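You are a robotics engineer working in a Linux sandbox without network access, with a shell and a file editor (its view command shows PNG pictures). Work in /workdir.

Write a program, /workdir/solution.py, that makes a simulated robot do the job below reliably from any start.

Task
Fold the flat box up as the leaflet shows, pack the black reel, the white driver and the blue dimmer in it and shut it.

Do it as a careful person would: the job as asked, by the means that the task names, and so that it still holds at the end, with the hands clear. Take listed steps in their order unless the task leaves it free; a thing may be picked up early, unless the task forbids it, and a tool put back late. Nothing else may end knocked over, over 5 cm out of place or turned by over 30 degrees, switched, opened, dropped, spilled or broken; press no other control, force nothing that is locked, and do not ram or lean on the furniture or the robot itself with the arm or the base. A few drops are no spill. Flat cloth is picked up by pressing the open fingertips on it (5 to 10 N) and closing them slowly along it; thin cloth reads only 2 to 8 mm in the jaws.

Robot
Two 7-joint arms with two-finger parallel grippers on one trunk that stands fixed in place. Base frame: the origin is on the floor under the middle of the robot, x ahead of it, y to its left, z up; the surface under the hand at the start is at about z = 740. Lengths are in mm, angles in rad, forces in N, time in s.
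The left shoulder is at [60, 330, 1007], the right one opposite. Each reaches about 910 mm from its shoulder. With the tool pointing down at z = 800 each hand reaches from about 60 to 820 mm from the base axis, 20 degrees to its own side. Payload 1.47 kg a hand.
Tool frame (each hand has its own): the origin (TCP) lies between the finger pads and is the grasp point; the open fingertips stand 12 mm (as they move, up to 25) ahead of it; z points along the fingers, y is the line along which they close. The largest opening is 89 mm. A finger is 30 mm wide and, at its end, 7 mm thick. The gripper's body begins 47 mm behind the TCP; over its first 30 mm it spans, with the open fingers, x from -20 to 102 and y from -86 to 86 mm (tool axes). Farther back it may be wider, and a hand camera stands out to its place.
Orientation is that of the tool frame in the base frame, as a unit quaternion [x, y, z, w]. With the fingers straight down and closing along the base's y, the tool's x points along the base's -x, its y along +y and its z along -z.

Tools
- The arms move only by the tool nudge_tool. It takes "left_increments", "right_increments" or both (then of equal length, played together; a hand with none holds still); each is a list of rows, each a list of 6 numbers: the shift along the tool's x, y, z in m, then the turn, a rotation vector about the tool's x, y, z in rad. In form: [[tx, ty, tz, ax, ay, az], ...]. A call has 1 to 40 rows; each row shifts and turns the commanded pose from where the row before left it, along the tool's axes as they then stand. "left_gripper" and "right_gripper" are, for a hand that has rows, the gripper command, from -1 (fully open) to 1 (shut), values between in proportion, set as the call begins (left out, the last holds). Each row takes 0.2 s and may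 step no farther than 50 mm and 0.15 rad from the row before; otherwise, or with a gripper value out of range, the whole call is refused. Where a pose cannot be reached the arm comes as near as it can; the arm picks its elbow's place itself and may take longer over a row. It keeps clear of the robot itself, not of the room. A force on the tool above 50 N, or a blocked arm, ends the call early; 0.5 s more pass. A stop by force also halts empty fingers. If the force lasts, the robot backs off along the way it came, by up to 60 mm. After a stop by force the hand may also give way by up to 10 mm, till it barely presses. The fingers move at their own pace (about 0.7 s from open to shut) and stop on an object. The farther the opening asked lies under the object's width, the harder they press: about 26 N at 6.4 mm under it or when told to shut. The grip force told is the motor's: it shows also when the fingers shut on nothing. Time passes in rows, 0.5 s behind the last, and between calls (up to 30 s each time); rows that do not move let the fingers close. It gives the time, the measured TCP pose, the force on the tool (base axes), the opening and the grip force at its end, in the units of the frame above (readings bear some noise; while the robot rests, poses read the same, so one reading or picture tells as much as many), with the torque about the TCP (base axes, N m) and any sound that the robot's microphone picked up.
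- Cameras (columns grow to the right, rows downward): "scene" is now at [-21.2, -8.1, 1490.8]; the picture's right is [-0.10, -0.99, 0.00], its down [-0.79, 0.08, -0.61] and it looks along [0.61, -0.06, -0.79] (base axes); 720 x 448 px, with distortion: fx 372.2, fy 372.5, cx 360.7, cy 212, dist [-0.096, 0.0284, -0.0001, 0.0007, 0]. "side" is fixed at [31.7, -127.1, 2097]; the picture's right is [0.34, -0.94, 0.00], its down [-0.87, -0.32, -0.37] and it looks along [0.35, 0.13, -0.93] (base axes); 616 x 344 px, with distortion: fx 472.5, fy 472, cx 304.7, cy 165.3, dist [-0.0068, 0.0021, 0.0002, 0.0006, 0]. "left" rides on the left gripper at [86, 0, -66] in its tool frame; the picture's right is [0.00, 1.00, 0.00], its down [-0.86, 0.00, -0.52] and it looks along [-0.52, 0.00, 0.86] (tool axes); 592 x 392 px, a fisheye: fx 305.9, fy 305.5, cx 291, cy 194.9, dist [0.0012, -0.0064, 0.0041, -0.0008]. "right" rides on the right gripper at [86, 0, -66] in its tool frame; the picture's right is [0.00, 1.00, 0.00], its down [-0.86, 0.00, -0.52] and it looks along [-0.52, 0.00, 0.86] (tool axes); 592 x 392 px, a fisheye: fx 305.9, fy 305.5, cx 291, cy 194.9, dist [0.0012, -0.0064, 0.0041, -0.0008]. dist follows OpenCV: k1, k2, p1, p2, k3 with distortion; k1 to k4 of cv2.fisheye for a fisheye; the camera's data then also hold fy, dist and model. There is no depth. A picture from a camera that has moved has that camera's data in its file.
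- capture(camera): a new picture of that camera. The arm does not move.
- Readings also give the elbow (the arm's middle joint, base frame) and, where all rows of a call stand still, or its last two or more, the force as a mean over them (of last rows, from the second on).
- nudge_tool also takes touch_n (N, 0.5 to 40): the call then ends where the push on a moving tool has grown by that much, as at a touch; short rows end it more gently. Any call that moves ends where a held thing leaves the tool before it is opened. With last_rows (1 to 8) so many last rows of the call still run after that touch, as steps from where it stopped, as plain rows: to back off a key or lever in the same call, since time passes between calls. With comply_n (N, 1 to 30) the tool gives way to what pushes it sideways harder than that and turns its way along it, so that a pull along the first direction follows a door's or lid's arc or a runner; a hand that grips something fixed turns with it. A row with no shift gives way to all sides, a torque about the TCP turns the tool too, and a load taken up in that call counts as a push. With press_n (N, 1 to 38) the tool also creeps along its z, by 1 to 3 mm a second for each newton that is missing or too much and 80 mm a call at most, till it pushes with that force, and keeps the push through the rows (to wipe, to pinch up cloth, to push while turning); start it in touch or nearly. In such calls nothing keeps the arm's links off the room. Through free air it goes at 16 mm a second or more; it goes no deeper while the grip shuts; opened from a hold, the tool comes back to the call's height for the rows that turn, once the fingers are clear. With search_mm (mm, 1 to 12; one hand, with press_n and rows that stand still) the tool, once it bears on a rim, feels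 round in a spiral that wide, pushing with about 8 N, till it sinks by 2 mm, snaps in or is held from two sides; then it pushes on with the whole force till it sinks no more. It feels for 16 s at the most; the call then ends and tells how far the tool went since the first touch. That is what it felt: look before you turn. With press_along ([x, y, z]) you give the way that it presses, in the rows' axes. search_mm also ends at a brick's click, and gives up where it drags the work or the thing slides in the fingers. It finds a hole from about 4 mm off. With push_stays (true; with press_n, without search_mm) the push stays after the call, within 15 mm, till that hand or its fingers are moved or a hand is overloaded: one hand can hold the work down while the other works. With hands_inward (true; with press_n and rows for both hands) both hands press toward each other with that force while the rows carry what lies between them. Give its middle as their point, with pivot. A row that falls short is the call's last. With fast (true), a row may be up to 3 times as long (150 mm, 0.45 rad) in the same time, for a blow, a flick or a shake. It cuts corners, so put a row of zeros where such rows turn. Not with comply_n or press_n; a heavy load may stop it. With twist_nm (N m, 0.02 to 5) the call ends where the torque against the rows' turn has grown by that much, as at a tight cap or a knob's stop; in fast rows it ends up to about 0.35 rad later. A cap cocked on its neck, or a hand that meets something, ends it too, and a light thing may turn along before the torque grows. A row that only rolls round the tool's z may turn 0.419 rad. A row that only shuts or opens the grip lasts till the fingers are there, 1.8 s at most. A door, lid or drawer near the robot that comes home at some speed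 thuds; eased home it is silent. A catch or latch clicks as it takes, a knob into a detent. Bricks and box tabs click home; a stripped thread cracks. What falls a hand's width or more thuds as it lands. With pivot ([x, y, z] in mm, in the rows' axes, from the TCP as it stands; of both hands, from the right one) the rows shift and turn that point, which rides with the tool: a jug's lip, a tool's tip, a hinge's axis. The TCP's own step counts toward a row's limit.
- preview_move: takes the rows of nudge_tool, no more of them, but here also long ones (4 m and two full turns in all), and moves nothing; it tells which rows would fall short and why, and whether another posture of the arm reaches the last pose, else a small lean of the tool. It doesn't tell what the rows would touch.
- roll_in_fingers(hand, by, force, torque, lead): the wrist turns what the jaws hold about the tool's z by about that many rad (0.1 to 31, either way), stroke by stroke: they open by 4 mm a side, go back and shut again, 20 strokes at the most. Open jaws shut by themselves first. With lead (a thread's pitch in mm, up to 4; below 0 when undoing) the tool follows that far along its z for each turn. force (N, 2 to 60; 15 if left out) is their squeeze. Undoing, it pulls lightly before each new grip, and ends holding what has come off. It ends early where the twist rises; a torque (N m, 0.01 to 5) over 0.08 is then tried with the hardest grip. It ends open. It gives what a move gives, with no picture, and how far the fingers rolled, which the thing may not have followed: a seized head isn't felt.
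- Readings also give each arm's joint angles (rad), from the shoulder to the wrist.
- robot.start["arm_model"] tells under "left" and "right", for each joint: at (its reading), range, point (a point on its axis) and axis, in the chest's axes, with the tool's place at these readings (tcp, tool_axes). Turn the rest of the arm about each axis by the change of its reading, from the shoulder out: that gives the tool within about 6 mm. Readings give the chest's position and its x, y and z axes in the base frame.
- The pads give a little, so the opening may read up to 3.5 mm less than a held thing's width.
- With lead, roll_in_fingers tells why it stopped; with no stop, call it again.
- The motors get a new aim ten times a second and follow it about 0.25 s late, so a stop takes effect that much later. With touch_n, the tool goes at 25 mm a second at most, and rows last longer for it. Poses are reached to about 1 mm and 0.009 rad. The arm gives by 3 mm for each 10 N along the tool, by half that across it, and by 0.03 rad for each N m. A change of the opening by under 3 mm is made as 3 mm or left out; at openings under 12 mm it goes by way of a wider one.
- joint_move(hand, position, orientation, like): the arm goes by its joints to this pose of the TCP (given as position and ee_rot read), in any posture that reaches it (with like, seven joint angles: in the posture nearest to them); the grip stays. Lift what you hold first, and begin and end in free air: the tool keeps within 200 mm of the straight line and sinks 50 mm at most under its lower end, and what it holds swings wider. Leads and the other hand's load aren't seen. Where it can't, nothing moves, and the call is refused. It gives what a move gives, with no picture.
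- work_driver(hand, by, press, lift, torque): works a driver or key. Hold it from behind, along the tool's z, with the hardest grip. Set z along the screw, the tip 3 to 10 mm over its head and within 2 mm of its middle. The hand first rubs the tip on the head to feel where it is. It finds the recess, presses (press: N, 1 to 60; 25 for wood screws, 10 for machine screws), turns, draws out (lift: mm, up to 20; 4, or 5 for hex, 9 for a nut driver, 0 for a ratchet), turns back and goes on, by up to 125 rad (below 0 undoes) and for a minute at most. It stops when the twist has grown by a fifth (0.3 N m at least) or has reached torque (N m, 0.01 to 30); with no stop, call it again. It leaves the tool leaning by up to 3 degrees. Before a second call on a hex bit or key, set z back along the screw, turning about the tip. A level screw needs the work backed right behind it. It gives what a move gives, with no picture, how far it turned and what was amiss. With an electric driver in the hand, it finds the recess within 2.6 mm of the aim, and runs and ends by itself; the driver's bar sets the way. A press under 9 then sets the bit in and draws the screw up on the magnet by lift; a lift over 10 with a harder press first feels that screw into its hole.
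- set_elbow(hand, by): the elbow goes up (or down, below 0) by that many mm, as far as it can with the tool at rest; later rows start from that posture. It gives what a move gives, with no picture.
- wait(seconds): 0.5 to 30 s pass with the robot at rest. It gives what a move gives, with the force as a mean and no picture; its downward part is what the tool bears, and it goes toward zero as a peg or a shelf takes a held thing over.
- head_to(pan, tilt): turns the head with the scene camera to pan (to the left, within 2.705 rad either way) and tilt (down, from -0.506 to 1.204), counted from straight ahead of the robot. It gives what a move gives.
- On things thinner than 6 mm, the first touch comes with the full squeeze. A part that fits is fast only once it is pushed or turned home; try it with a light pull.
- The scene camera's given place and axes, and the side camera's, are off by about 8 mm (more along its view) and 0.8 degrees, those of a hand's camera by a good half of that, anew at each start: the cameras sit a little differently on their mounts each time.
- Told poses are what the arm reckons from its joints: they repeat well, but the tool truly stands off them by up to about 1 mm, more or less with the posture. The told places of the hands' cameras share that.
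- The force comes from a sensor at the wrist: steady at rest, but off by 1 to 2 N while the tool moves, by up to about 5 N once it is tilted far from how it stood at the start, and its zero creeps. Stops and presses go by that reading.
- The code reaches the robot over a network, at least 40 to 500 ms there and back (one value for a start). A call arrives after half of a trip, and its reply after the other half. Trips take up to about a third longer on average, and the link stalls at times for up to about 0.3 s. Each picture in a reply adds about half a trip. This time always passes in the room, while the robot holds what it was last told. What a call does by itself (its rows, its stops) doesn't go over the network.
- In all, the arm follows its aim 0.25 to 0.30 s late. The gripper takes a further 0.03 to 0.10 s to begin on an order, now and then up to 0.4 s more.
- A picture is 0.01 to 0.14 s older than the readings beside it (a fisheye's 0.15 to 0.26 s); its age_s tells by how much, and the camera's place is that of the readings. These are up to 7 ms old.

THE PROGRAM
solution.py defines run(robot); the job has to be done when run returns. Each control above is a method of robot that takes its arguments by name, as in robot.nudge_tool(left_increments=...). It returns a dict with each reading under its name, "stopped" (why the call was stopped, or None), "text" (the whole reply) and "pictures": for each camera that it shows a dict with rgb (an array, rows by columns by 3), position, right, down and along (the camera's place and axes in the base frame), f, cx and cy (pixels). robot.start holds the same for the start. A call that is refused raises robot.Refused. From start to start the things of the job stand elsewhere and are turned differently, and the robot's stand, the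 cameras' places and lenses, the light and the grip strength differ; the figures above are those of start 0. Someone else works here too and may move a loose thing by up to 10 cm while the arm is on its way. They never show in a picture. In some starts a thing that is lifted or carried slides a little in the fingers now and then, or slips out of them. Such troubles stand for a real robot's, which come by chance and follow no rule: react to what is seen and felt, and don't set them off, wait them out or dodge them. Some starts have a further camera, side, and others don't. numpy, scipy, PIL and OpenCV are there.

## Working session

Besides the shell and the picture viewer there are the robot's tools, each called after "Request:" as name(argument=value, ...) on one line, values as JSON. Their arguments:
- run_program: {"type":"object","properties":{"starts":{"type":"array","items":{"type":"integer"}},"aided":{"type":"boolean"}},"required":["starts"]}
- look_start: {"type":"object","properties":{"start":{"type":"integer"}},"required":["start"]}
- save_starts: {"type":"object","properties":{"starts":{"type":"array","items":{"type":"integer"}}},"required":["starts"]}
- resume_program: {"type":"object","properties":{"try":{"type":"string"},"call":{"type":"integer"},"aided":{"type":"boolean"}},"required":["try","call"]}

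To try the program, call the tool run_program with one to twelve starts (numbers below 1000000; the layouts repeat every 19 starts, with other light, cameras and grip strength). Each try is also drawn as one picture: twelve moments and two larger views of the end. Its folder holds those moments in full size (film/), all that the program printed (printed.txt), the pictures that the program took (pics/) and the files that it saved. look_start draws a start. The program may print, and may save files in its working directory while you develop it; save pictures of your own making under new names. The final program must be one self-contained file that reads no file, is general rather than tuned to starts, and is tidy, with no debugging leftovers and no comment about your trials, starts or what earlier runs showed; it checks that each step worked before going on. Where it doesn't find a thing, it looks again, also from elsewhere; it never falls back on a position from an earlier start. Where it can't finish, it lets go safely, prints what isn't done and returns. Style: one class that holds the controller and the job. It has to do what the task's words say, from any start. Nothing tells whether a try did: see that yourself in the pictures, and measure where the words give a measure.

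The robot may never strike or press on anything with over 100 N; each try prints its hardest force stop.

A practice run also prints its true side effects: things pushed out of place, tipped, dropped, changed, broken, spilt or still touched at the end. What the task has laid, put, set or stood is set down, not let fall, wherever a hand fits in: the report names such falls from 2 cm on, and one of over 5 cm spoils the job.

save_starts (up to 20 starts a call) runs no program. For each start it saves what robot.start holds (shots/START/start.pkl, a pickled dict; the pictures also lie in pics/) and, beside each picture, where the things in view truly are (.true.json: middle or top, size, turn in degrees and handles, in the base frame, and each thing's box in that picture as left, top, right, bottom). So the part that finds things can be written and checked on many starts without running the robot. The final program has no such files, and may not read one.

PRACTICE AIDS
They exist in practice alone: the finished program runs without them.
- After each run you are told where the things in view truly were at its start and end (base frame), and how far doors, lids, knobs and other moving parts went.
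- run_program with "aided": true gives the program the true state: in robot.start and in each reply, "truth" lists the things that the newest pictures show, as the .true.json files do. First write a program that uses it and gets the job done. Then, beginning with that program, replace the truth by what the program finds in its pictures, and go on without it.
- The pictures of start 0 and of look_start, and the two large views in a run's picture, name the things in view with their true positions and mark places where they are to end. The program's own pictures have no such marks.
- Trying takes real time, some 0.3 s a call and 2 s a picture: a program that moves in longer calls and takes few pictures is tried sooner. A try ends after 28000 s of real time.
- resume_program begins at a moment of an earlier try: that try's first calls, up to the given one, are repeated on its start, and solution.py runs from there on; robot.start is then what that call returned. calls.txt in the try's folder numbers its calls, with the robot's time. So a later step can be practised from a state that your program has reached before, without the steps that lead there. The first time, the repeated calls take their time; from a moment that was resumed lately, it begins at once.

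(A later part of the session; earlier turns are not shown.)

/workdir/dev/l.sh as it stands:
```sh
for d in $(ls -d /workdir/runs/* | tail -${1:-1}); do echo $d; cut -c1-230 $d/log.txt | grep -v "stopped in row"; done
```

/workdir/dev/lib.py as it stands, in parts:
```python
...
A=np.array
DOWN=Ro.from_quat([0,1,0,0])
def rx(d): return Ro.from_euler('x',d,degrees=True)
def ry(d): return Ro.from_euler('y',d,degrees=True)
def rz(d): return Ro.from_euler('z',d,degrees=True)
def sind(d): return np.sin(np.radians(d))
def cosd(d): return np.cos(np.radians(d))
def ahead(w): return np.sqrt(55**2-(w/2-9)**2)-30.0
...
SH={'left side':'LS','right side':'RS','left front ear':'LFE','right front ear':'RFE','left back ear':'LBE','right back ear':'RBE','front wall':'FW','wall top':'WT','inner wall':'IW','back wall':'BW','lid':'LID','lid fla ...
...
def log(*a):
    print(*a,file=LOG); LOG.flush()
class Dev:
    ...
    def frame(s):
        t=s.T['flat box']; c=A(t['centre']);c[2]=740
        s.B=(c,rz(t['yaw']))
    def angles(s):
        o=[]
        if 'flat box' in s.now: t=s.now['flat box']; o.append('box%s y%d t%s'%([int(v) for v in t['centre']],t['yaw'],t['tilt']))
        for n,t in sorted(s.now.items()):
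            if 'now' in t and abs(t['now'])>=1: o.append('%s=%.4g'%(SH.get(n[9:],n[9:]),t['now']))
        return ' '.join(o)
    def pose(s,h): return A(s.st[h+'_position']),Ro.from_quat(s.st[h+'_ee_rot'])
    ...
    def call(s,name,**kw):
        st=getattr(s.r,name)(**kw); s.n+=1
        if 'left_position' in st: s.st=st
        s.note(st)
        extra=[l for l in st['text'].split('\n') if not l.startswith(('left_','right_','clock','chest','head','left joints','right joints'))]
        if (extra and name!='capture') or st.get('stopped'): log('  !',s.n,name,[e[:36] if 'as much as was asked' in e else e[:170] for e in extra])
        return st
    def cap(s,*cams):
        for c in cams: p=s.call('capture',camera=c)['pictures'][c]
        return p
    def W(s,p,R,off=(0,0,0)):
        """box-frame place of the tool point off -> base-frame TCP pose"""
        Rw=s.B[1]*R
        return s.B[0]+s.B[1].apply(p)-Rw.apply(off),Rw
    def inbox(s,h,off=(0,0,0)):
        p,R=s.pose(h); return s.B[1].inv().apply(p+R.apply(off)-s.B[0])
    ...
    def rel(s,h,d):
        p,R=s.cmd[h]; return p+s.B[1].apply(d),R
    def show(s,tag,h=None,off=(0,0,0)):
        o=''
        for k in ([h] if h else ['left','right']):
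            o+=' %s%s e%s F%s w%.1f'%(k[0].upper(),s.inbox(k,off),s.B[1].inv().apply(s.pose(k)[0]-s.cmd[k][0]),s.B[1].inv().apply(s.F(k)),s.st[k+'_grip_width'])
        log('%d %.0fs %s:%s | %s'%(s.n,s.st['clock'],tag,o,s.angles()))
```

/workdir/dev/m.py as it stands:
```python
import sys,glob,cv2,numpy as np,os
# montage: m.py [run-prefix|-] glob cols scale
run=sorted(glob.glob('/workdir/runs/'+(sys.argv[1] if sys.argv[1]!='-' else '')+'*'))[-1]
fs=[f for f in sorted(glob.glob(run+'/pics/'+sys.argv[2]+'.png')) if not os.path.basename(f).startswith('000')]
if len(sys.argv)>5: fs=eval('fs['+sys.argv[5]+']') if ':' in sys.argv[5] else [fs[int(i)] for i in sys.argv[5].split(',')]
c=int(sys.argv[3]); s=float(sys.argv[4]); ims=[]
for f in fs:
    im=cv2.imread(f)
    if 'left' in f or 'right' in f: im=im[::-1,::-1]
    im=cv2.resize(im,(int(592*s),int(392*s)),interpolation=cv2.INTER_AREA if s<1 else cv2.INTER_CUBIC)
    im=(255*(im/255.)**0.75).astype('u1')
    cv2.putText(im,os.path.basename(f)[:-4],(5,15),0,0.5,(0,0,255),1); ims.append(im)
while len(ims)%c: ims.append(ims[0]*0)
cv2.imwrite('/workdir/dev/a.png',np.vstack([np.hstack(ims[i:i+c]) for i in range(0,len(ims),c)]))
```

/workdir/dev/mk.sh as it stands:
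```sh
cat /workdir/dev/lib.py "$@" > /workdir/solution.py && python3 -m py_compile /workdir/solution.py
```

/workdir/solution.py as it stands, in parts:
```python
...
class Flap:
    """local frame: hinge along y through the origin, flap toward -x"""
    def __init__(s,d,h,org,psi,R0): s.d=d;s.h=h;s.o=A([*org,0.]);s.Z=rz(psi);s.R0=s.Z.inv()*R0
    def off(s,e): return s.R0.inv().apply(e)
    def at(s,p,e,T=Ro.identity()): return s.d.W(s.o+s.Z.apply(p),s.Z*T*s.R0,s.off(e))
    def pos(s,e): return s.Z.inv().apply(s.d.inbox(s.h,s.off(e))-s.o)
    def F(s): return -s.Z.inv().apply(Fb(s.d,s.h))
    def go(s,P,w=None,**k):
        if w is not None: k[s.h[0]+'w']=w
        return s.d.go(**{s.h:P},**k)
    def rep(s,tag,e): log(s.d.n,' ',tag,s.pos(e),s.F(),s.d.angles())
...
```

Request:
resume_program(try="runs/016_start7", call=65, aided=true)

```text
start 7: the program ran to its end; ended at 242 s after 23 calls; force stops 0; side effects: none; picture: runs/017_start7/film.png
truly, at the start (base frame, mm): flat box middle [457.0, 28.0, 741.0], turned 5.0 degrees; black reel middle [365.0, -288.0, 748.0], turned -18.0 degrees; flat box inside top [457.0, 30.0, 743.0], turned 5.0 degrees; white driver middle [465.0, -347.0, 749.0], turned 151.0 degrees; blue dimmer middle [636.0, -242.0, 749.0], turned -98.0 degrees; flat box back wall middle [448.0, 139.0, 741.0], turned to -0.0 degrees (shut 90.0, open 0.0); flat box right back ear middle [553.0, 148.0, 741.0], turned to 0.0 degrees (shut 90.0, open 0.0); flat box right side middle [563.0, 38.0, 741.0], turned to 0.0 degrees (shut 90.0, open 0.0); flat box left back ear middle [342.0, 130.0, 741.0], turned to 0.0 degrees (shut 90.0, open 0.0); flat box left side middle [351.0, 19.0, 741.0], turned to 0.0 degrees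 (shut 90.0, open 0.0); flat box lid middle [438.0, 245.0, 741.0], turned to 0.0 degrees (shut 90.0, open 0.0); flat box front wall middle [467.0, -82.0, 741.0], turned to -0.0 degrees (shut 90.0, open 0.0); flat box right lid wing middle [534.0, 256.0, 741.0], turned to 0.0 degrees (shut 90.0, open 0.0); flat box left lid wing middle [343.0, 240.0, 741.0], turned to 0.0 degrees (shut 90.0, open 0.0); flat box wall top middle [469.0, -110.0, 741.0], turned to -0.0 degrees (shut 90.0, open 0.0); flat box right front ear middle [572.0, -75.0, 741.0], turned to -0.0 degrees (shut 90.0, open 0.0)
truly, at the end (base frame, mm): flat box middle [461.0, 30.0, 742.0], turned 6.0 degrees; black reel middle [365.0, -288.0, 748.0], turned -18.0 degrees; flat box inside top [461.0, 32.0, 743.0], turned 6.0 degrees; white driver middle [465.0, -347.0, 749.0], turned 151.0 degrees; blue dimmer middle [636.0, -242.0, 749.0], turned -98.0 degrees; flat box inner wall middle [473.0, -80.0, 812.0], turned to 1.5 degrees (shut 90.0, open 0.0); flat box wall top middle [473.0, -84.0, 785.0], turned to 41.3 degrees (shut 90.0, open 0.0); flat box front wall middle [472.0, -70.0, 762.0], turned to 54.9 degrees (shut 90.0, open 0.0); flat box left front ear middle [415.0, -62.0, 770.0], turned to 83.6 degrees (shut 90.0, open 0.0); flat box right front ear middle [526.0, -51.0, 770.0], turned to 82.3 degrees (shut 90.0, open 0.0); flat box lid middle [439.0, 246.0, 742.0], turned to -0.0 degrees (shut 90.0, open 0.0); flat box left back ear middle [395.0, 111.0, 769.0], turned to 80.8 degrees (shut 90.0, open 0.0); flat box right back ear middle [510.0, 124.0, 769.0], turned to 79.8 degrees (shut 90.0, open 0.0); flat box back wall middle [450.0, 141.0, 742.0], turned to 0.0 degrees (shut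 90.0, open 0.0); flat box left side middle [377.0, 22.0, 766.0], turned to 82.4 degrees (shut 90.0, open 0.0); flat box right side middle [546.0, 39.0, 766.0], turned to 82.4 degrees (shut 90.0, open 0.0)
truly, parts that move: flat box back wall turns from 90 (shut) to 0 (open) degrees: -0 at the start, -0 to -0 on the way, 0 at the end; flat box right back ear turns from 90 (shut) to 0 (open) degrees: 0 at the start, 0 to 79.8 on the way, 79.8 at the end; flat box right side turns from 90 (shut) to 0 (open) degrees: 0 at the start, 0 to 82.6 on the way, 82.4 at the end; flat box left back ear turns from 90 (shut) to 0 (open) degrees: 0 at the start, 0 to 80.9 on the way, 80.8 at the end; flat box left side turns from 90 (shut) to 0 (open) degrees: 0 at the start, 0 to 82.4 on the way, 82.4 at the end; flat box lid turns from 90 (shut) to 0 (open) degrees: 0 at the start, 0 to 0 on the way, -0 at the end; flat box front wall turns from 90 (shut) to 0 (open) degrees: -0 at the start, -0 to 96.9 on the way, 54.9 at the end; flat box right lid wing turns from 90 (shut) to 0 (open) degrees: 0 at the start, 0 to 0 on the way, 0 at the end
```

```bash
cd /workdir && head -3 runs/016_start7/calls.txt; sh dev/l.sh
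```

```text
1 2.7 s nudge_tool
2 6.3 s nudge_tool
3 8.0 s nudge_tool
/workdir/runs/017_start7
0 204s start: L[-0.1 44.1 23.9] e[0. 0. 0.] F[-0.4  0.6 29.5] w0.0 R[  -0.4 -171.5  163.2] e[0. 0. 0.] F[ 0.3  0.7 -0.5] w70.0 | box[461, 30, 741] y6 t0 FW=49.4 IW=1.3 LBE=80.9 LFE=83.6 LS=79.2 RBE=79.8 RFE=77.5 RS=77.2 WT=2.4
1 208s pre: R[   0.1 -182.6   47.5] e[ 0.3 -0.4 -0.4] F[ 0.8 -0.4  0. ] w39.9 | box[461, 30, 741] y6 t0 FW=49.4 IW=1.3 LBE=80.9 LFE=83.6 LS=79.2 RBE=79.8 RFE=77.5 RS=77.2 WT=2.4
2 212s up: R[  0.2 -92.3  82. ] e[ 0.2 -0.2  1.1] F[ 0.2 -1.5  0.2] w39.9 | box[461, 30, 741] y6 t0 FW=86.6 IW=2.1 LBE=80.9 LFE=88.8 LS=79.1 RBE=79.8 RFE=88.6 RS=76.7 WT=4
3 213s 20: R[  0.3 -78.   79.2] e[ 0.3 -0.9  0.3] F[ 1.6 -2.4  0.2] w39.9 | box[461, 30, 741] y6 t0 FW=92.3 IW=6.9 LBE=80.9 LFE=101 LS=79 RBE=79.8 RFE=98.8 RS=76.6 WT=9.9
4 215s 45: R[  0.4 -67.1  76.2] e[ 0.4 -1.   1.3] F[-0.1 -3.8  1.7] w39.9 | box[461, 30, 741] y6 t0 FW=95.6 IW=11.7 LBE=80.9 LFE=123.1 LS=77.3 RBE=79.8 RFE=118.6 RS=76.2 WT=16.7
7 218s th25: R[  0.7 -51.4  60.5] e[0.7 0.3 3.4] F[-0.3 -2.1  5.7] w40.2 | box[461, 30, 741] y6 t0 FW=96.9 IW=12.1 LBE=80.9 LFE=124.8 LS=75.1 RBE=79.8 RFE=125.8 RS=75.2 WT=55
8 221s th0: R[  1.3 -46.9  39.8] e[1.2 1.2 3.9] F[-0.5 -0.8  7. ] w42.7 | box[461, 30, 741] y6 t0 FW=95.8 IW=10 LBE=80.9 LFE=124.1 LS=76.6 RBE=79.8 RFE=124.1 RS=76.7 WT=59.6
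10 223s z26: R[  2.1 -49.4  29.4] e[ 2.  -1.2  3.6] F[-0.6 -4.   8.3] w44.4 | box[461, 30, 741] y6 t0 FW=95.4 IW=7.6 LBE=80.9 LFE=120.9 LS=76.6 RBE=79.8 RFE=121.2 RS=76.7 WT=57.3
11 225s w32: R[  2.2 -56.2  27.3] e[ 2.  -0.1  7.3] F[-2.5 -5.5 16.4] w38.1 | box[461, 30, 741] y6 t0 FW=95.9 IW=9.9 LBE=80.9 LFE=123.7 LS=76.4 RBE=79.8 RFE=124.2 RS=76.4 WT=59
12 227s w24: R[  2.6 -61.3  26.6] e[ 2.4  2.9 10.7] F[-3.  -2.3 20.3] w36.4 | box[461, 30, 741] y6 t0 FW=95.7 IW=10.9 LBE=80.9 LFE=124.3 LS=76.8 RBE=79.8 RFE=124.3 RS=76.8 WT=59.5
13 228s w16: R[  2.8 -69.8  23.7] e[2.6 2.3 9.7] F[-1.2 -1.2 17.6] w33.6 | box[461, 30, 741] y6 t0 FW=90 IW=11.2 LBE=80.9 LFE=119.8 LS=81.1 RBE=79.8 RFE=119 RS=81.3 WT=71
14 230s w10: R[  2.8 -73.7  22.4] e[ 2.5  4.2 10.3] F[-1.5  0.6 18.6] w33.9 | box[461, 30, 741] y6 t0 FW=88.6 IW=11 LBE=80.9 LFE=119.3 LS=81.9 RBE=79.8 RFE=118.4 RS=82.1 WT=73.7
16 232s pinch: R[  2.8 -73.8  22.1] e[ 2.5  4.1 10. ] F[-1.3  0.4 17.9] w33.9 | box[461, 30, 741] y6 t0 FW=88.4 IW=11 LBE=80.9 LFE=119.4 LS=82.2 RBE=79.8 RFE=118.4 RS=82.5 WT=74.3
17 235s open: R[  2.4 -71.9  27.7] e[0. 0. 0.] F[-0.4 -0.4  4.5] w32.9 | box[461, 30, 741] y6 t0 FW=91.8 IW=5.5 LBE=80.9 LFE=109.4 LS=82.4 RBE=79.8 RFE=108.8 RS=82.6 WT=68.4
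18 237s off: R[  3.1 -72.4 145.6] e[ 0.8 -0.5 -2.1] F[ 0.4  0.7 -0.1] w29.0 | box[461, 30, 741] y6 t0 FW=54.9 IW=1.5 LBE=80.8 LFE=83.6 LS=82.4 RBE=79.8 RFE=82.3 RS=82.4 WT=41.3
23 241s end: L[  0.8 199.7 200.2] e[ 0.8 -0.3  0.2] F[ 0.5 -0.3  0.2] w0.0 R[  -0.4 -100.1  199.5] e[-0.4 -0.1 -0.5] F[ 0.2  0.7 -0.5] w29.0 | box[461, 30, 742] y6 t0 FW=54.9 IW=1.5 LBE=80.8 LFE=83.6 LS=82.4 RBE=79.8 RFE=82.3 RS=8
```

```bash
cd /workdir
cat > dev/ops.py <<'EOF'
TIP=[0,0,24.3]
def Fb(d,h): return d.B[1].inv().apply(d.F(h))
def hold(d,h,xy,R,N=30,z=3):
    low=-min(R.apply([[a,b,24.3] for a in (-15,15) for b in (-4.5,4.5)])[:,2]-R.apply(TIP)[2])
    k={h[0]+'w':0}
    d.go(**{h:[d.W([*xy,110],R,TIP),d.W([*xy,z+low+4],R,TIP)]},hold=1,**k)
    d.go(**{h:d.rel(h,[0,0,-8])},step=3,hold=2)
    for i in range(5):
        F=Fb(d,h)
        if abs(F[2]-N)<3 and np.hypot(*F[:2])<2.5: break
        d.go(**{h:d.rel(h,[0.6*F[0],0.6*F[1],-0.4*np.clip(N-F[2],-10,12)])},step=3,hold=2)
    d.show('hold',h,TIP); d.frame()
def release(d,h):
    p,R=d.pose(h)
    d.go(**{h:[(p+[0,0,1],d.cmd[h][1])]},step=4)
    d.go(**{h:(p+[0,0,110],d.cmd[h][1])})
class Flap:
    """local frame: hinge along y through the origin, flap toward -x"""
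    def __init__(s,d,h,org,psi,R0): s.d=d;s.h=h;s.o=A([*org,0.]);s.Z=rz(psi);s.R0=s.Z.inv()*R0
    def off(s,e): return s.R0.inv().apply(e)
    def at(s,p,e,T=Ro.identity()): return s.d.W(s.o+s.Z.apply(p),s.Z*T*s.R0,s.off(e))
    def pos(s,e): return s.Z.inv().apply(s.d.inbox(s.h,s.off(e))-s.o)
    def F(s): return -s.Z.inv().apply(Fb(s.d,s.h))
    def go(s,P,w=None,**k):
        if w is not None: k[s.h[0]+'w']=w
        return s.d.go(**{s.h:P},**k)
    def rep(s,tag,e): log(s.d.n,' ',tag,s.pos(e),s.F(),s.d.angles())
def walk(f,L,N=8,up=6.5,w=50):
    t=-ahead(w); b=w/2+2; EA=[15,b,t]; EB=[15,-b,t]
    T=rz(-4)*rx(-1)
    f.go([f.at([-L-7,b,100],EA,T),f.at([-L-7,b,4],EA,T)],w=w,hold=1)
    f.go(f.at([-L-6,b,-1.5],EA,T),step=3,hold=2)
    z0=f.pos(EA)[2] if f.F()[2]<-1.5 else 0.
    x=-L+2
    for i in range(6):
        f.go(f.at([x,b,z0+0.5],EA,T),step=3,hold=2)
        if f.F()[0]>N-1: break
        x+=min(0.8*(N-f.F()[0]),4)
    f.rep('push',EA); dx=f.pos(EA)[0]+L
    roll=np.degrees((up-1.2)/(2*b))
    f.go(f.at([x+0.5,b,z0+up+1],EA,rz(-4)*rx(roll)),step=2,hold=1); f.rep('lift',EB)
    f.go([f.at([x+0.5,b,z0+up+1],EA,rx(roll)),f.at([x+0.5,-b,z0+2.2],EB,rz(6)*rx(roll)),f.at([x+1,-b,z0+6.2],EB,rz(6))],step=2,hold=2); f.rep('level',EB)
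    return dx
def arc(f,L,dx,top=90,w=50,push=6):
    EC=[15,0,5-ahead(w)]; P=[]
    a0=np.degrees(13/L)
    for a in np.linspace(a0,top,9):
        r=L-push*max(0,1-a/110)
        P.append(f.at([dx-r*cosd(a),0,2+r*sind(a)-10*(a/90)**2],EC,ry(-min(a-a0+5,15))))
    f.go(P,step=4,hold=2); f.rep('arc',EC)
def over(f,dx,top,wait,w=50,r=35,start=90):
    E=[15,0,-ahead(w)]
    Q=[A([dx-r*cosd(a)-1.5*sind(a),0,1.5+r*sind(a)-1.5*cosd(a)]) for a in np.linspace(start,top,5)]
    P=[f.at(q,E,ry(-6)) for q in Q]
    f.go(P,step=8,hold=2); q=Q[-1].copy()
    for i in range(6):
        e=Q[-1]-f.pos(E)
        if e[2]>-0.7 or f.F()[2]<-25: break
        q+=1.3*e; f.go(f.at(q,E,ry(-6)),step=4,hold=2)
    f.rep('over',E)
    if wait: f.d.call('wait',seconds=wait)
    f.go(P[::-1]+[f.at([-25,0,40],E),f.at([-25,0,100],E)],step=15,hold=2); f.rep('off',E)
def side(d,sx):
    R=DOWN if sx>0 else rz(180)*DOWN
    hold(d,'left',(-30*sx,20),rx(-30)*DOWN)
    f=Flap(d,'right',(81.5*sx,-35),0 if sx<0 else 180,R)
    dx=walk(f,48.5); arc(f,48.5,dx); over(f,dx,156,20)
def ear(d,h,sx,sy,top=163,wait=3):
    P=[]
    for a in np.linspace(-40,top,13):
        u=A([-sind(a),cosd(a)]); n=A([cosd(a),sind(a)])
        c=40*u+n*(1.5+15*abs(n[0])+6*abs(n[1]))
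        R=Ro.from_rotvec(np.radians(12)*A([-n[1]*sy,n[0]*sx,0]))*DOWN
        P.append(([sx*(81.5+c[0]),sy*(83.2+c[1]),11],R))
    d.go(**{h:[d.W([*P[0][0][:2],100],P[0][1],TIP),d.W(*P[0],TIP)],h[0]+'w':0})
    d.go(**{h:[d.W(*p,TIP) for p in P]},step=10,hold=2+wait*5); d.show('ear',h,TIP)
    d.go(**{h:[d.W(*p,TIP) for p in P[-2:5:-1]]+[d.W([*P[6][0][:2],100],P[6][1],TIP)]},step=20,hold=2); d.show('off',h,TIP)
def front_lift(d):
    f=Flap(d,'right',(0,-86.5),90,rz(-90)*DOWN)
    w=70
    dx=walk(f,104.8,w=w,N=7)
    EC=[15,0,5-ahead(w)]; P=[]
    for a in np.linspace(7,90,10):
        r=104.8-6*min(1,a/10)-6*a/90
        P.append(f.at([dx-r*cosd(a),0,2+r*sind(a)-10*(a/90)**2],EC,ry(-min(a-2,15))))
    f.go(P,step=6,hold=2); f.rep('arc',EC)
    return f,dx
EOF
python3 - <<'EOF'
import re
s=open('/workdir/dev/lib.py').read()
s=s.replace("""        for n,t in sorted(s.now.items()):
            if 'now' in t and abs(t['now'])>=1: o.append('%s=%.4g'%(SH.get(n[9:],n[9:]),t['now']))""","""        if o and s.last.get('box')==o[0]: o=[]
        elif o: s.last['box']=o[0]
        for n,t in sorted(s.now.items()):
            if 'now' in t and abs(t['now']-s.last.get(n,0))>=0.7: o.append('%s=%.4g'%(SH.get(n[9:],n[9:]),t['now'])); s.last[n]=t['now']""").replace("s.T={};","s.T={}; s.last={};")
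open('/workdir/dev/lib.py','w').write(s)
EOF
cat > dev/e6.py <<'EOF'
def run(robot):
    d=Dev(robot); d.frame(); d.show('start')
    d.go(left=d.W([0,160,200],DOWN),right=[d.W([0,-200,200],rz(-90)*DOWN),d.W([0,-160,200],rz(180)*DOWN)],lw=0,rw=50)
    side(d,-1)
    d.go(right=[d.W([0,-160,150],rz(180)*DOWN),d.W([0,-200,150],rz(-90)*DOWN),d.W([0,-160,150],DOWN)])
    release(d,'left')
    side(d,1)
    d.go(right=d.W([0,-160,150],DOWN))
    release(d,'left')
    hold(d,'right',(0,-130),rx(15)*DOWN,15)
    ear(d,'left',-1,1); ear(d,'left',1,1)
    release(d,'right')
    hold(d,'left',(0,45),rx(-35)*DOWN)
    ear(d,'right',-1,-1); ear(d,'right',1,-1)
    d.go(right=d.W([0,-200,150],rz(-90)*DOWN))
    front_lift(d)
    d.show('end')
EOF
sh dev/mk.sh dev/ops.py dev/e6.py
```

```text
(no output)
```

Request:
run_program(starts=[7], aided=true)

```text
start 7: the program ran to its end; ended at 235 s after 79 calls; force stops 0; side effects: kit box is still touched; kit box inner is still touched; picture: runs/018_start7/film.png
truly, at the start (base frame, mm): flat box middle [457.0, 28.0, 741.0], turned 5.0 degrees; black reel middle [365.0, -288.0, 748.0], turned -18.0 degrees; flat box inside top [457.0, 30.0, 743.0], turned 5.0 degrees; white driver middle [465.0, -347.0, 749.0], turned 151.0 degrees; blue dimmer middle [636.0, -242.0, 749.0], turned -98.0 degrees; flat box back wall middle [448.0, 139.0, 741.0], turned to -0.0 degrees (shut 90.0, open 0.0); flat box right back ear middle [553.0, 148.0, 741.0], turned to 0.0 degrees (shut 90.0, open 0.0); flat box right side middle [563.0, 38.0, 741.0], turned to 0.0 degrees (shut 90.0, open 0.0); flat box left back ear middle [342.0, 130.0, 741.0], turned to 0.0 degrees (shut 90.0, open 0.0); flat box left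 side middle [351.0, 19.0, 741.0], turned to 0.0 degrees (shut 90.0, open 0.0); flat box lid middle [438.0, 245.0, 741.0], turned to 0.0 degrees (shut 90.0, open 0.0); flat box front wall middle [467.0, -82.0, 741.0], turned to -0.0 degrees (shut 90.0, open 0.0); flat box right lid wing middle [534.0, 256.0, 741.0], turned to 0.0 degrees (shut 90.0, open 0.0); flat box left lid wing middle [343.0, 240.0, 741.0], turned to 0.0 degrees (shut 90.0, open 0.0); flat box wall top middle [469.0, -110.0, 741.0], turned to -0.0 degrees (shut 90.0, open 0.0); flat box right front ear middle [572.0, -75.0, 741.0], turned to -0.0 degrees (shut 90.0, open 0.0)
truly, at the end (base frame, mm): flat box middle [461.0, 24.0, 741.0], turned 5.0 degrees; black reel middle [365.0, -288.0, 748.0], turned -18.0 degrees; flat box inside top [461.0, 26.0, 743.0], turned 5.0 degrees; white driver middle [465.0, -347.0, 749.0], turned 151.0 degrees; blue dimmer middle [636.0, -242.0, 749.0], turned -98.0 degrees; flat box inner wall middle [469.0, -61.0, 821.0], turned to 5.0 degrees (shut 90.0, open 0.0); flat box wall top middle [469.0, -65.0, 794.0], turned to 8.2 degrees (shut 90.0, open 0.0); flat box left back ear middle [399.0, 100.0, 767.0], turned to 95.2 degrees (shut 90.0, open 0.0); flat box back wall middle [451.0, 135.0, 742.0], turned to 0.0 degrees (shut 90.0, open 0.0); flat box right back ear middle [508.0, 111.0, 767.0], turned to 92.1 degrees (shut 90.0, open 0.0); flat box front wall middle [469.0, -64.0, 766.0], turned to 85.9 degrees (shut 90.0, open 0.0); flat box left front ear middle [416.0, -62.0, 767.0], turned to 93.4 degrees (shut 90.0, open 0.0); flat box right front ear middle [521.0, -53.0, 767.0], turned to 92.0 degrees (shut 90.0, open 0.0); flat box left side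 middle [379.0, 17.0, 766.0], turned to 88.6 degrees (shut 90.0, open 0.0); flat box right side middle [543.0, 32.0, 766.0], turned to 87.9 degrees (shut 90.0, open 0.0); flat box lid middle [441.0, 240.0, 742.0], turned to -0.1 degrees (shut 90.0, open 0.0)
truly, parts that move: flat box back wall turns from 90 (shut) to 0 (open) degrees: -0 at the start, -0.6 to 0.1 on the way, 0 at the end; flat box right back ear turns from 90 (shut) to 0 (open) degrees: 0 at the start, -75.9 to 159.8 on the way, 92.1 at the end; flat box right side turns from 90 (shut) to 0 (open) degrees: 0 at the start, 0 to 160 on the way, 87.9 at the end; flat box left back ear turns from 90 (shut) to 0 (open) degrees: 0 at the start, -68.8 to 164.9 on the way, 95.2 at the end; flat box left side turns from 90 (shut) to 0 (open) degrees: 0 at the start, 0 to 157.7 on the way, 88.6 at the end; flat box lid turns from 90 (shut) to 0 (open) degrees: 0 at the start, -0.1 to 0.5 on the way, -0.1 at the end; flat box front wall turns from 90 (shut) to 0 (open) degrees: -0 at the start, -0 to 85.9 on the way, 85.9 at the end; flat box right lid wing turns from 90 (shut) to 0 (open) degrees: 0 at the start, 0 to 0 on the way, 0 at the end
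```

```bash
cd /workdir && sh dev/l.sh
```

```text
/workdir/runs/018_start7
0 0s start: L[  3.1  58.5 307.4] e[0. 0. 0.] F[0. 0. 0.] w88.9 R[-104.4 -286.8  342.3] e[0. 0. 0.] F[0. 0. 0.] w88.9 | box[457, 28, 741] y5 t0
6 16s hold: L[31.1 19.7  3.7] e[ 4.1 -3.6 15. ] F[-0.3  2.2 27.5] w0.0 | box[458, 28, 741] y5 t0
10   push [-49.5  28.2  -0.1] [ 8.8  0.5 -3.3] 
11   lift [-52.1 -26.3   0.5] [ 6.4 -1.5  1.7] LS=6.3
12   level [-47.6 -28.3   4.2] [6.  0.7 2.3] box[459, 28, 741] y5 t0 LS=10.9
13   arc [-2.4  1.  39.5] [ 4.9 -0.  -3.1] box[460, 28, 741] y6 t0 LS=86.9
16   over [32.3  0.4 15.4] [ 5.2 -2.7 -9.7] LBE=-64.2 LFE=-64.2 LS=156.7
18   off [12.4 -0.  33.3] [ 0.3  0.1 -0.1] box[460, 27, 741] y6 t0 LBE=-38.9 LFE=-38.9 LS=110.3
28 82s hold: L[-29.5  19.8   3.6] e[ 3.4 -4.9 12.1] F[ 1.1 -2.5 26.6] w0.0 | box[463, 25, 741] y7 t0 LS=94.4
33   push [-48.   28.1   1.9] [ 8.1 -0.3  0.8] RS=2.1
34   lift [-49.3 -24.7   2. ] [ 5.8 -0.3  2. ] box[462, 25, 741] y6 t0 RS=7.6
35   level [-46.1 -25.3   6.4] [8.4 0.4 2.4] RS=12.9
36   arc [-2.1  0.7 41.5] [ 4.7 -0.3 -2. ] box[461, 25, 741] y6 t0 RS=87
39   over [34.3 -0.1 14. ] [  1.9  -0.5 -15.7] RBE=-72.2 RFE=-72.3 RS=159.4
41   off [17.7  0.8 32.2] [ 0.9  0.1 -0.8] RBE=-43.4 RFE=-43.4 RS=119.4
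48 141s hold: R[   1.  -130.7    3.1] e[2.8 0.3 7.6] F[ 0.4  0.8 13.5] w0.0 | box[460, 24, 742] y6 t0 RS=95.8
51 153s ear: L[-52.9  48.9  11.9] e[-0.1 -1.4  0.9] F[ 0.7 -0.2 -0.3] w0.0 | box[461, 24, 742] y5 t0 LBE=164.9 LS=88.8
52 157s off: L[-53.  115.1  99.6] e[ 0.1  0.7 -0.4] F[ 0.4 -0.4  0.6] w0.0 | LBE=95.2
55 169s ear: L[52.9 50.1 10.5] e[-0.2  0.2 -0.6] F[-0.4 -0.3  1. ] w0.0 | RBE=159.8 RS=89.5
56 172s off: L[ 52.8 114.1 100.6] e[-0.2 -0.6  0.6] F[ 0.3 -0.2  0.4] w0.0 | RBE=92.1
64 185s hold: L[-0.4 43.7  4. ] e[ 3.  -3.8 14.2] F[-1.7  1.8 32. ] w0.0 | box[460, 24, 741] y5 t0
67 197s ear: R[-52.2 -49.9  11.9] e[0.6 0.1 0.9] F[ 0.2 -0.  -0.2] w0.0 | box[461, 24, 741] y5 t0 LFE=161.8
68 200s off: R[ -53.  -114.1   99.7] e[ 0.   0.2 -0.4] F[ 0.6  0.2 -0.1] w0.0 | LFE=93.4
71 212s ear: R[ 52.  -49.8  10.9] e[-1.   0.4 -0.1] F[-0.3  0.3  0. ] w0.0 | RFE=159.3 RS=87.9
72 216s off: R[  53.6 -114.4  100.5] e[0.8 0.1 0.5] F[ 0.4  0.1 -0.3] w0.0 | RFE=92
76   push [-106.7   37.9    0.4] [6.3 0.7 0.1] 
77   lift [-110.7  -35.7    2. ] [ 4.7 -0.2  0.4] FW=3 IW=1.1 WT=1.4
78   level [-105.2  -36.3    6.1] [3.1 0.  0.4] FW=4.3 IW=1.8 WT=2.3
79   arc [-2.1  0.5 85.5] [ 1.  -0.3 -0.6] FW=85.9 IW=5.1 WT=8.2
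79 235s end: L[-1.  58.2 23.8] e[ 3.7 -3.5 14.3] F[-0.4  1.4 31.3] w0.0 R[  -0.4 -106.6   94.6] e[-0.4 -0.2  0.7] F[-0.3 -1.   0.6] w70.0 | 
```

```bash
cd /workdir && grep "!" runs/018_start7/log.txt | cut -c1-250; python3 - <<'EOF'
s=open('/workdir/dev/e5.py').read()
s=s.replace("    roll(d)\n","    d.go(right=[d.rel('right',[0,-70,15]),d.rel('right',[0,-70,70])])\n    roll(d)\n")
open('/workdir/dev/e5.py','w').write(s)
EOF
sed -i 's/ | grep -v "stopped in row"//' dev/l.sh; sh dev/mk.sh dev/ops.py dev/e5.py
```

```text
  ! 18 nudge_tool ['stopped in row 4 (right hand): the held thing left the tool; the commanded pose is now the measured one']
  ! 41 nudge_tool ['stopped in row 5 (right hand): the held thing left the tool; the commanded pose is now the measured one']
```

Request:
resume_program(try="runs/018_start7", call=79, aided=true)

```text
start 7: the program ran to its end; ended at 274 s after 24 calls; force stops 0; side effects: none; picture: runs/019_start7/film.png
truly, at the start (base frame, mm): flat box middle [457.0, 28.0, 741.0], turned 5.0 degrees; black reel middle [365.0, -288.0, 748.0], turned -18.0 degrees; flat box inside top [457.0, 30.0, 743.0], turned 5.0 degrees; white driver middle [465.0, -347.0, 749.0], turned 151.0 degrees; blue dimmer middle [636.0, -242.0, 749.0], turned -98.0 degrees; flat box back wall middle [448.0, 139.0, 741.0], turned to -0.0 degrees (shut 90.0, open 0.0); flat box right back ear middle [553.0, 148.0, 741.0], turned to 0.0 degrees (shut 90.0, open 0.0); flat box right side middle [563.0, 38.0, 741.0], turned to 0.0 degrees (shut 90.0, open 0.0); flat box left back ear middle [342.0, 130.0, 741.0], turned to 0.0 degrees (shut 90.0, open 0.0); flat box left side middle [351.0, 19.0, 741.0], turned to 0.0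 degrees (shut 90.0, open 0.0); flat box lid middle [438.0, 245.0, 741.0], turned to 0.0 degrees (shut 90.0, open 0.0); flat box front wall middle [467.0, -82.0, 741.0], turned to -0.0 degrees (shut 90.0, open 0.0); flat box right lid wing middle [534.0, 256.0, 741.0], turned to 0.0 degrees (shut 90.0, open 0.0); flat box left lid wing middle [343.0, 240.0, 741.0], turned to 0.0 degrees (shut 90.0, open 0.0); flat box wall top middle [469.0, -110.0, 741.0], turned to -0.0 degrees (shut 90.0, open 0.0); flat box right front ear middle [572.0, -75.0, 741.0], turned to -0.0 degrees (shut 90.0, open 0.0)
truly, at the end (base frame, mm): flat box middle [462.0, 17.0, 742.0], turned 5.0 degrees; black reel middle [365.0, -288.0, 748.0], turned -18.0 degrees; flat box inside top [462.0, 19.0, 743.0], turned 5.0 degrees; white driver middle [465.0, -347.0, 749.0], turned 151.0 degrees; blue dimmer middle [636.0, -242.0, 749.0], turned -98.0 degrees; flat box inner wall middle [470.0, -76.0, 799.0], turned to 41.9 degrees (shut 90.0, open 0.0); flat box wall top middle [472.0, -98.0, 784.0], turned to 56.6 degrees (shut 90.0, open 0.0); flat box front wall middle [471.0, -84.0, 761.0], turned to 52.2 degrees (shut 90.0, open 0.0); flat box left front ear middle [417.0, -71.0, 766.0], turned to 89.3 degrees (shut 90.0, open 0.0); flat box right front ear middle [521.0, -62.0, 766.0], turned to 89.3 degrees (shut 90.0, open 0.0); flat box lid middle [443.0, 233.0, 741.0], turned to -0.0 degrees (shut 90.0, open 0.0); flat box left side middle [381.0, 10.0, 766.0], turned to 90.4 degrees (shut 90.0, open 0.0); flat box right side middle [543.0, 24.0, 766.0], turned to 90.4 degrees (shut 90.0, open 0.0); flat box back wall middle [452.0, 128.0, 742.0], turned to 0.0 degrees (shut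 90.0, open 0.0); flat box right back ear middle [509.0, 104.0, 766.0], turned to 91.9 degrees (shut 90.0, open 0.0); flat box left lid wing middle [347.0, 228.0, 742.0], turned to 0.0 degrees (shut 90.0, open 0.0)
truly, parts that move: flat box back wall turns from 90 (shut) to 0 (open) degrees: -0 at the start, -0.6 to 0.1 on the way, 0 at the end; flat box right back ear turns from 90 (shut) to 0 (open) degrees: 0 at the start, -75.9 to 159.8 on the way, 91.9 at the end; flat box right side turns from 90 (shut) to 0 (open) degrees: 0 at the start, 0 to 160 on the way, 90.4 at the end; flat box left back ear turns from 90 (shut) to 0 (open) degrees: 0 at the start, -68.8 to 164.9 on the way, 95 at the end; flat box left side turns from 90 (shut) to 0 (open) degrees: 0 at the start, 0 to 157.7 on the way, 90.4 at the end; flat box lid turns from 90 (shut) to 0 (open) degrees: 0 at the start, -0.1 to 0.5 on the way, -0 at the end; flat box front wall turns from 90 (shut) to 0 (open) degrees: -0 at the start, -0 to 90.7 on the way, 52.2 at the end; flat box right lid wing turns from 90 (shut) to 0 (open) degrees: 0 at the start, 0 to 0 on the way, 0 at the end
```

```bash
cd /workdir && sh dev/l.sh
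```

```text
/workdir/runs/019_start7
0 235s start: L[-1.9 58.3 23.8] e[0. 0. 0.] F[-0.4  1.4 31.3] w0.0 R[  -1.4 -106.6   94.9] e[0. 0. 0.] F[-0.3 -1.   0.6] w70.0 | box[461, 24, 741] y5 t0 FW=85.9 IW=5.1 LBE=95.2 LFE=93.4 LS=88.6 RBE=92.1 RFE=92 RS=87.9 WT=8.2
2 241s pre: R[   0.5 -181.8   47.6] e[ 0.4  0.5 -0.3] F[0.7 0.  0.1] w39.9 | FW=41.4 IW=1.2 WT=3.4
3 244s up: R[  0.1 -93.   81.9] e[-0.  -1.   1.1] F[ 0.9 -1.3 -0.5] w39.5 | FW=85.4 IW=2.5 WT=5.6
4 246s 20: R[  0.5 -79.   79.3] e[ 0.5 -2.   0.4] F[-0.4 -2.9  0.5] w39.9 | FW=90.6 IW=7.4 WT=11.8
5 248s 45: R[  0.4 -68.   76.4] e[ 0.4 -1.9  1.4] F[-0.6 -4.2  2.6] w40.2 | IW=12.2 RFE=92.7 WT=25.5
8 251s th25: R[  0.5 -51.9  58.9] e[ 0.4 -0.2  1.9] F[-0.3 -1.3  3.4] w40.2 | WT=65.6
9 253s th0: R[  0.7 -48.2  38.6] e[ 0.7 -0.2  2.6] F[-0.9 -0.4  3.7] w41.3 | LS=90.4 RS=90.3 WT=96.6
11 255s z26: R[  0.7 -48.2  30.5] e[ 0.6 -0.1  4.6] F[-2.7 -2.5  8.7] w42.3 | IW=24.1 LFE=92.4 WT=98.4
  ! 12 nudge_tool ['stopped in row 6 (right hand): the held thing left the tool; the commanded pose is now the measured one']
12 257s w32: R[  1.  -55.5  23. ] e[0. 0. 0.] F[-0.4  1.3  1.2] w32.9 | IW=40.6 RFE=91.8 WT=97.4
  ! 13 nudge_tool ['stopped in row 6 (right hand): the held thing left the tool; the commanded pose is now the measured one']
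13 260s w24: R[  0.4 -64.6  15.5] e[0. 0. 0.] F[0.2 1.3 0.9] w23.4 | IW=59.5 LFE=90.6 RFE=90.4
14 261s w16: R[  0.3 -70.2  15.8] e[0.4 1.5 1.7] F[0.4 2.  3.5] w21.7 | box[461, 23, 741] y5 t0 FW=88.8 IW=66.1 LFE=89.6 RFE=89.6 WT=94.1
15 263s w10: R[  0.2 -74.4  15.8] e[0.2 3.2 3.7] F[-0.9  3.5  8. ] w19.9 | IW=74.6 WT=88.3
17 265s pinch: R[  0.3 -74.7  15.8] e[0.3 2.9 3.7] F[-1.1  3.2  7.2] w19.6 | IW=76.5 WT=87
18 268s open: R[  0.3 -75.   16.2] e[0.3 2.7 4.1] F[-0.3  1.7  1.1] w30.4 | box[461, 22, 741] y5 t0 FW=88.1 IW=69.3 WT=85.5
19 270s off: R[ -0.  -77.4 131.8] e[ 0.   0.6 -0.3] F[-0.1  0.6  0.1] w30.1 | box[462, 17, 741] y5 t0 FW=52.2 IW=41.9 WT=56.6
24 274s end: L[  0.6 199.5 200.8] e[ 0.6 -0.5  0.8] F[-0.3 -0.5  0.3] w0.0 R[  -0.1 -100.2  200.8] e[-0.1 -0.2  0.8] F[-0.5  0.5 -0.1] w30.1 | box[462, 17, 742] y5 t0
```

```bash
cd /workdir
cat > dev/e7.py <<'EOF'
def run(robot):
    d=Dev(robot); d.frame(); d.show('start'); h='right'
    def at(y,z,th,w): return d.W([0,y,z],rx(th)*DOWN,[0,-w/2,ahead(w)])
    U=lambda w:[0,w/2,ahead(w)]
    d.go(left=d.rel('left',[-2,2,-9]),hold=2); d.show('h')
    w=24
    d.go(right=at(-88,4.5,0,w),step=3,hold=3); d.show('low',h,U(w))
    d.cap('right')
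    for w in (18,14,10):
        d.go(right=at(-88,4.5,0,w),rw=w,step=3,hold=3); d.show('w%d'%w,h,U(w)); log(d.st['right_grip_force'])
    d.go(right=[],rw=0,hold=5); d.show('pinch',h,U(w)); log(d.st['right_grip_force'])
    d.call('wait',seconds=10); d.show('pinch',h,U(w))
    d.cap('right')
    d.go(right=[],rw=24,hold=5); d.show('open',h,U(w))
EOF
sh dev/mk.sh dev/ops.py dev/e7.py
```

```text
(no output)
```

Request:
resume_program(try="runs/019_start7", call=92, aided=true)

```text
start 7: the program ran to its end; ended at 284 s after 10 calls; force stops 0; side effects: kit box is still touched; picture: runs/020_start7/film.png
truly, at the start (base frame, mm): flat box middle [457.0, 28.0, 741.0], turned 5.0 degrees; black reel middle [365.0, -288.0, 748.0], turned -18.0 degrees; flat box inside top [457.0, 30.0, 743.0], turned 5.0 degrees; white driver middle [465.0, -347.0, 749.0], turned 151.0 degrees; blue dimmer middle [636.0, -242.0, 749.0], turned -98.0 degrees; flat box back wall middle [448.0, 139.0, 741.0], turned to -0.0 degrees (shut 90.0, open 0.0); flat box right back ear middle [553.0, 148.0, 741.0], turned to 0.0 degrees (shut 90.0, open 0.0); flat box right side middle [563.0, 38.0, 741.0], turned to 0.0 degrees (shut 90.0, open 0.0); flat box left back ear middle [342.0, 130.0, 741.0], turned to 0.0 degrees (shut 90.0, open 0.0); flat box left side middle [351.0, 19.0, 741.0], turned to 0.0 degrees (shut 90.0, open 0.0); flat box lid middle [438.0, 245.0, 741.0], turned to 0.0 degrees (shut 90.0, open 0.0); flat box front wall middle [467.0, -82.0, 741.0], turned to -0.0 degrees (shut 90.0, open 0.0); flat box right lid wing middle [534.0, 256.0, 741.0], turned to 0.0 degrees (shut 90.0, open 0.0); flat box left lid wing middle [343.0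, 240.0, 741.0], turned to 0.0 degrees (shut 90.0, open 0.0); flat box wall top middle [469.0, -110.0, 741.0], turned to -0.0 degrees (shut 90.0, open 0.0); flat box right front ear middle [572.0, -75.0, 741.0], turned to -0.0 degrees (shut 90.0, open 0.0)
truly, at the end (base frame, mm): flat box middle [462.0, 24.0, 741.0], turned 5.0 degrees; black reel middle [365.0, -288.0, 748.0], turned -18.0 degrees; flat box inside top [462.0, 25.0, 743.0], turned 5.0 degrees; white driver middle [465.0, -347.0, 749.0], turned 151.0 degrees; blue dimmer middle [636.0, -242.0, 749.0], turned -98.0 degrees; flat box inner wall middle [469.0, -56.0, 767.0], turned to 98.2 degrees (shut 90.0, open 0.0); flat box front wall middle [470.0, -63.0, 766.0], turned to 89.5 degrees (shut 90.0, open 0.0); flat box wall top middle [470.0, -59.0, 791.0], turned to 80.9 degrees (shut 90.0, open 0.0); flat box left front ear middle [418.0, -64.0, 766.0], turned to 89.6 degrees (shut 90.0, open 0.0); flat box right front ear middle [522.0, -55.0, 766.0], turned to 89.6 degrees (shut 90.0, open 0.0); flat box left back ear middle [401.0, 99.0, 766.0], turned to 95.1 degrees (shut 90.0, open 0.0); flat box back wall middle [452.0, 135.0, 742.0], turned to 0.0 degrees (shut 90.0, open 0.0); flat box right back ear middle [508.0, 111.0, 766.0], turned to 92.0 degrees (shut 90.0, open 0.0); flat box left side middle [381.0, 16.0, 766.0], turned to 90.4 degrees (shut 90.0, open 0.0); flat box right side middle [543.0, 31.0, 766.0], turned to 90.4 degrees (shut 90.0, open 0.0); flat box lid middle [442.0, 240.0, 742.0], turned to -0.0 degrees (shut 90.0, open 0.0)
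truly, parts that move: flat box back wall turns from 90 (shut) to 0 (open) degrees: -0 at the start, -0 to 0.2 on the way, 0 at the end; flat box right back ear turns from 90 (shut) to 0 (open) degrees: 0 at the start, 0 to 92.1 on the way, 92 at the end; flat box right side turns from 90 (shut) to 0 (open) degrees: 0 at the start, 0 to 90.4 on the way, 90.4 at the end; flat box left back ear turns from 90 (shut) to 0 (open) degrees: 0 at the start, 0 to 95.2 on the way, 95.1 at the end; flat box left side turns from 90 (shut) to 0 (open) degrees: 0 at the start, 0 to 90.4 on the way, 90.4 at the end; flat box lid turns from 90 (shut) to 0 (open) degrees: 0 at the start, -0.1 to 0 on the way, -0 at the end; flat box front wall turns from 90 (shut) to 0 (open) degrees: -0 at the start, -0 to 90.7 on the way, 89.5 at the end; flat box right lid wing turns from 90 (shut) to 0 (open) degrees: 0 at the start, 0 to 0 on the way, 0 at the end
```

```bash
cd /workdir && sh dev/l.sh; python3 dev/m.py - '*right' 2 1.2 -2:
```

```text
/workdir/runs/020_start7
0 260s start: L[-1.6 58.  25.3] e[0. 0. 0.] F[ 0.4 -0.   2.4] w0.0 R[  0.5 -76.7  40.6] e[0. 0. 0.] F[0.2 1.3 0.9] w23.4 | box[461, 24, 741] y5 t0 FW=89.9 IW=59.5 LBE=95.2 LFE=90.6 LS=90.4 RBE=92.1 RFE=90.4 RS=90.4 WT=97.5
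1 261s h: L[-1.8 58.  24. ] e[ 1.8 -2.   7.7] F[-1.  -0.7 19.5] w0.0 R[  0.5 -76.8  40.6] e[-0.  -0.1  0. ] F[0.5 0.7 0.2] w23.4 | box[461, 23, 741] y5 t0
  ! 2 nudge_tool ['stopped in row 7 (right hand): the held thing left the tool; the commanded pose is now the measured one']
2 263s low: R[ -0.5 -63.5   4.2] e[0. 0. 0.] F[-1.   0.9  0. ] w26.2 | box[461, 24, 742] y5 t0 FW=88.8 IW=63.3 LFE=89.6 RFE=89.6 WT=96.1
4 265s w18: R[ -0.6 -69.    4.9] e[-0.5  0.8  0.3] F[-1.   2.6 -0.4] w21.7 | box[462, 23, 742] y5 t0 IW=82.3 WT=83.2
11.3
5 267s w14: R[ -0.1 -73.4   4.8] e[-0.1  0.4  0.2] F[-0.6  2.7 -0.1] w16.4 | box[462, 23, 741] y5 t0 IW=97.6 WT=73.7
7.3
6 269s w10: R[  0.1 -78.3   4.5] e[ 0.1 -0.2  0. ] F[-0.3 -0.9  0.2] w10.1 | box[462, 24, 741] y5 t0 FW=89.6 IW=99.9 WT=79.5
2.9
  ! 7 nudge_tool ['heard: click, click']
7 271s pinch: R[  0.1 -78.4   4.4] e[-0.1 -0.1 -0.1] F[-3.1 -1.8  7. ] w9.1 | WT=80.8
26.1
8 282s pinch: R[  0.3 -78.5   4.4] e[-0.  -0.2 -0.1] F[-0.5  0.2  0.3] w9.1 | box[462, 24, 742] y5 t0
10 284s open: R[  0.  -78.4   4.4] e[0. 0. 0.] F[0.1 0.4 0.3] w24.5 | box[462, 24, 741] y5 t0 IW=98.2
```

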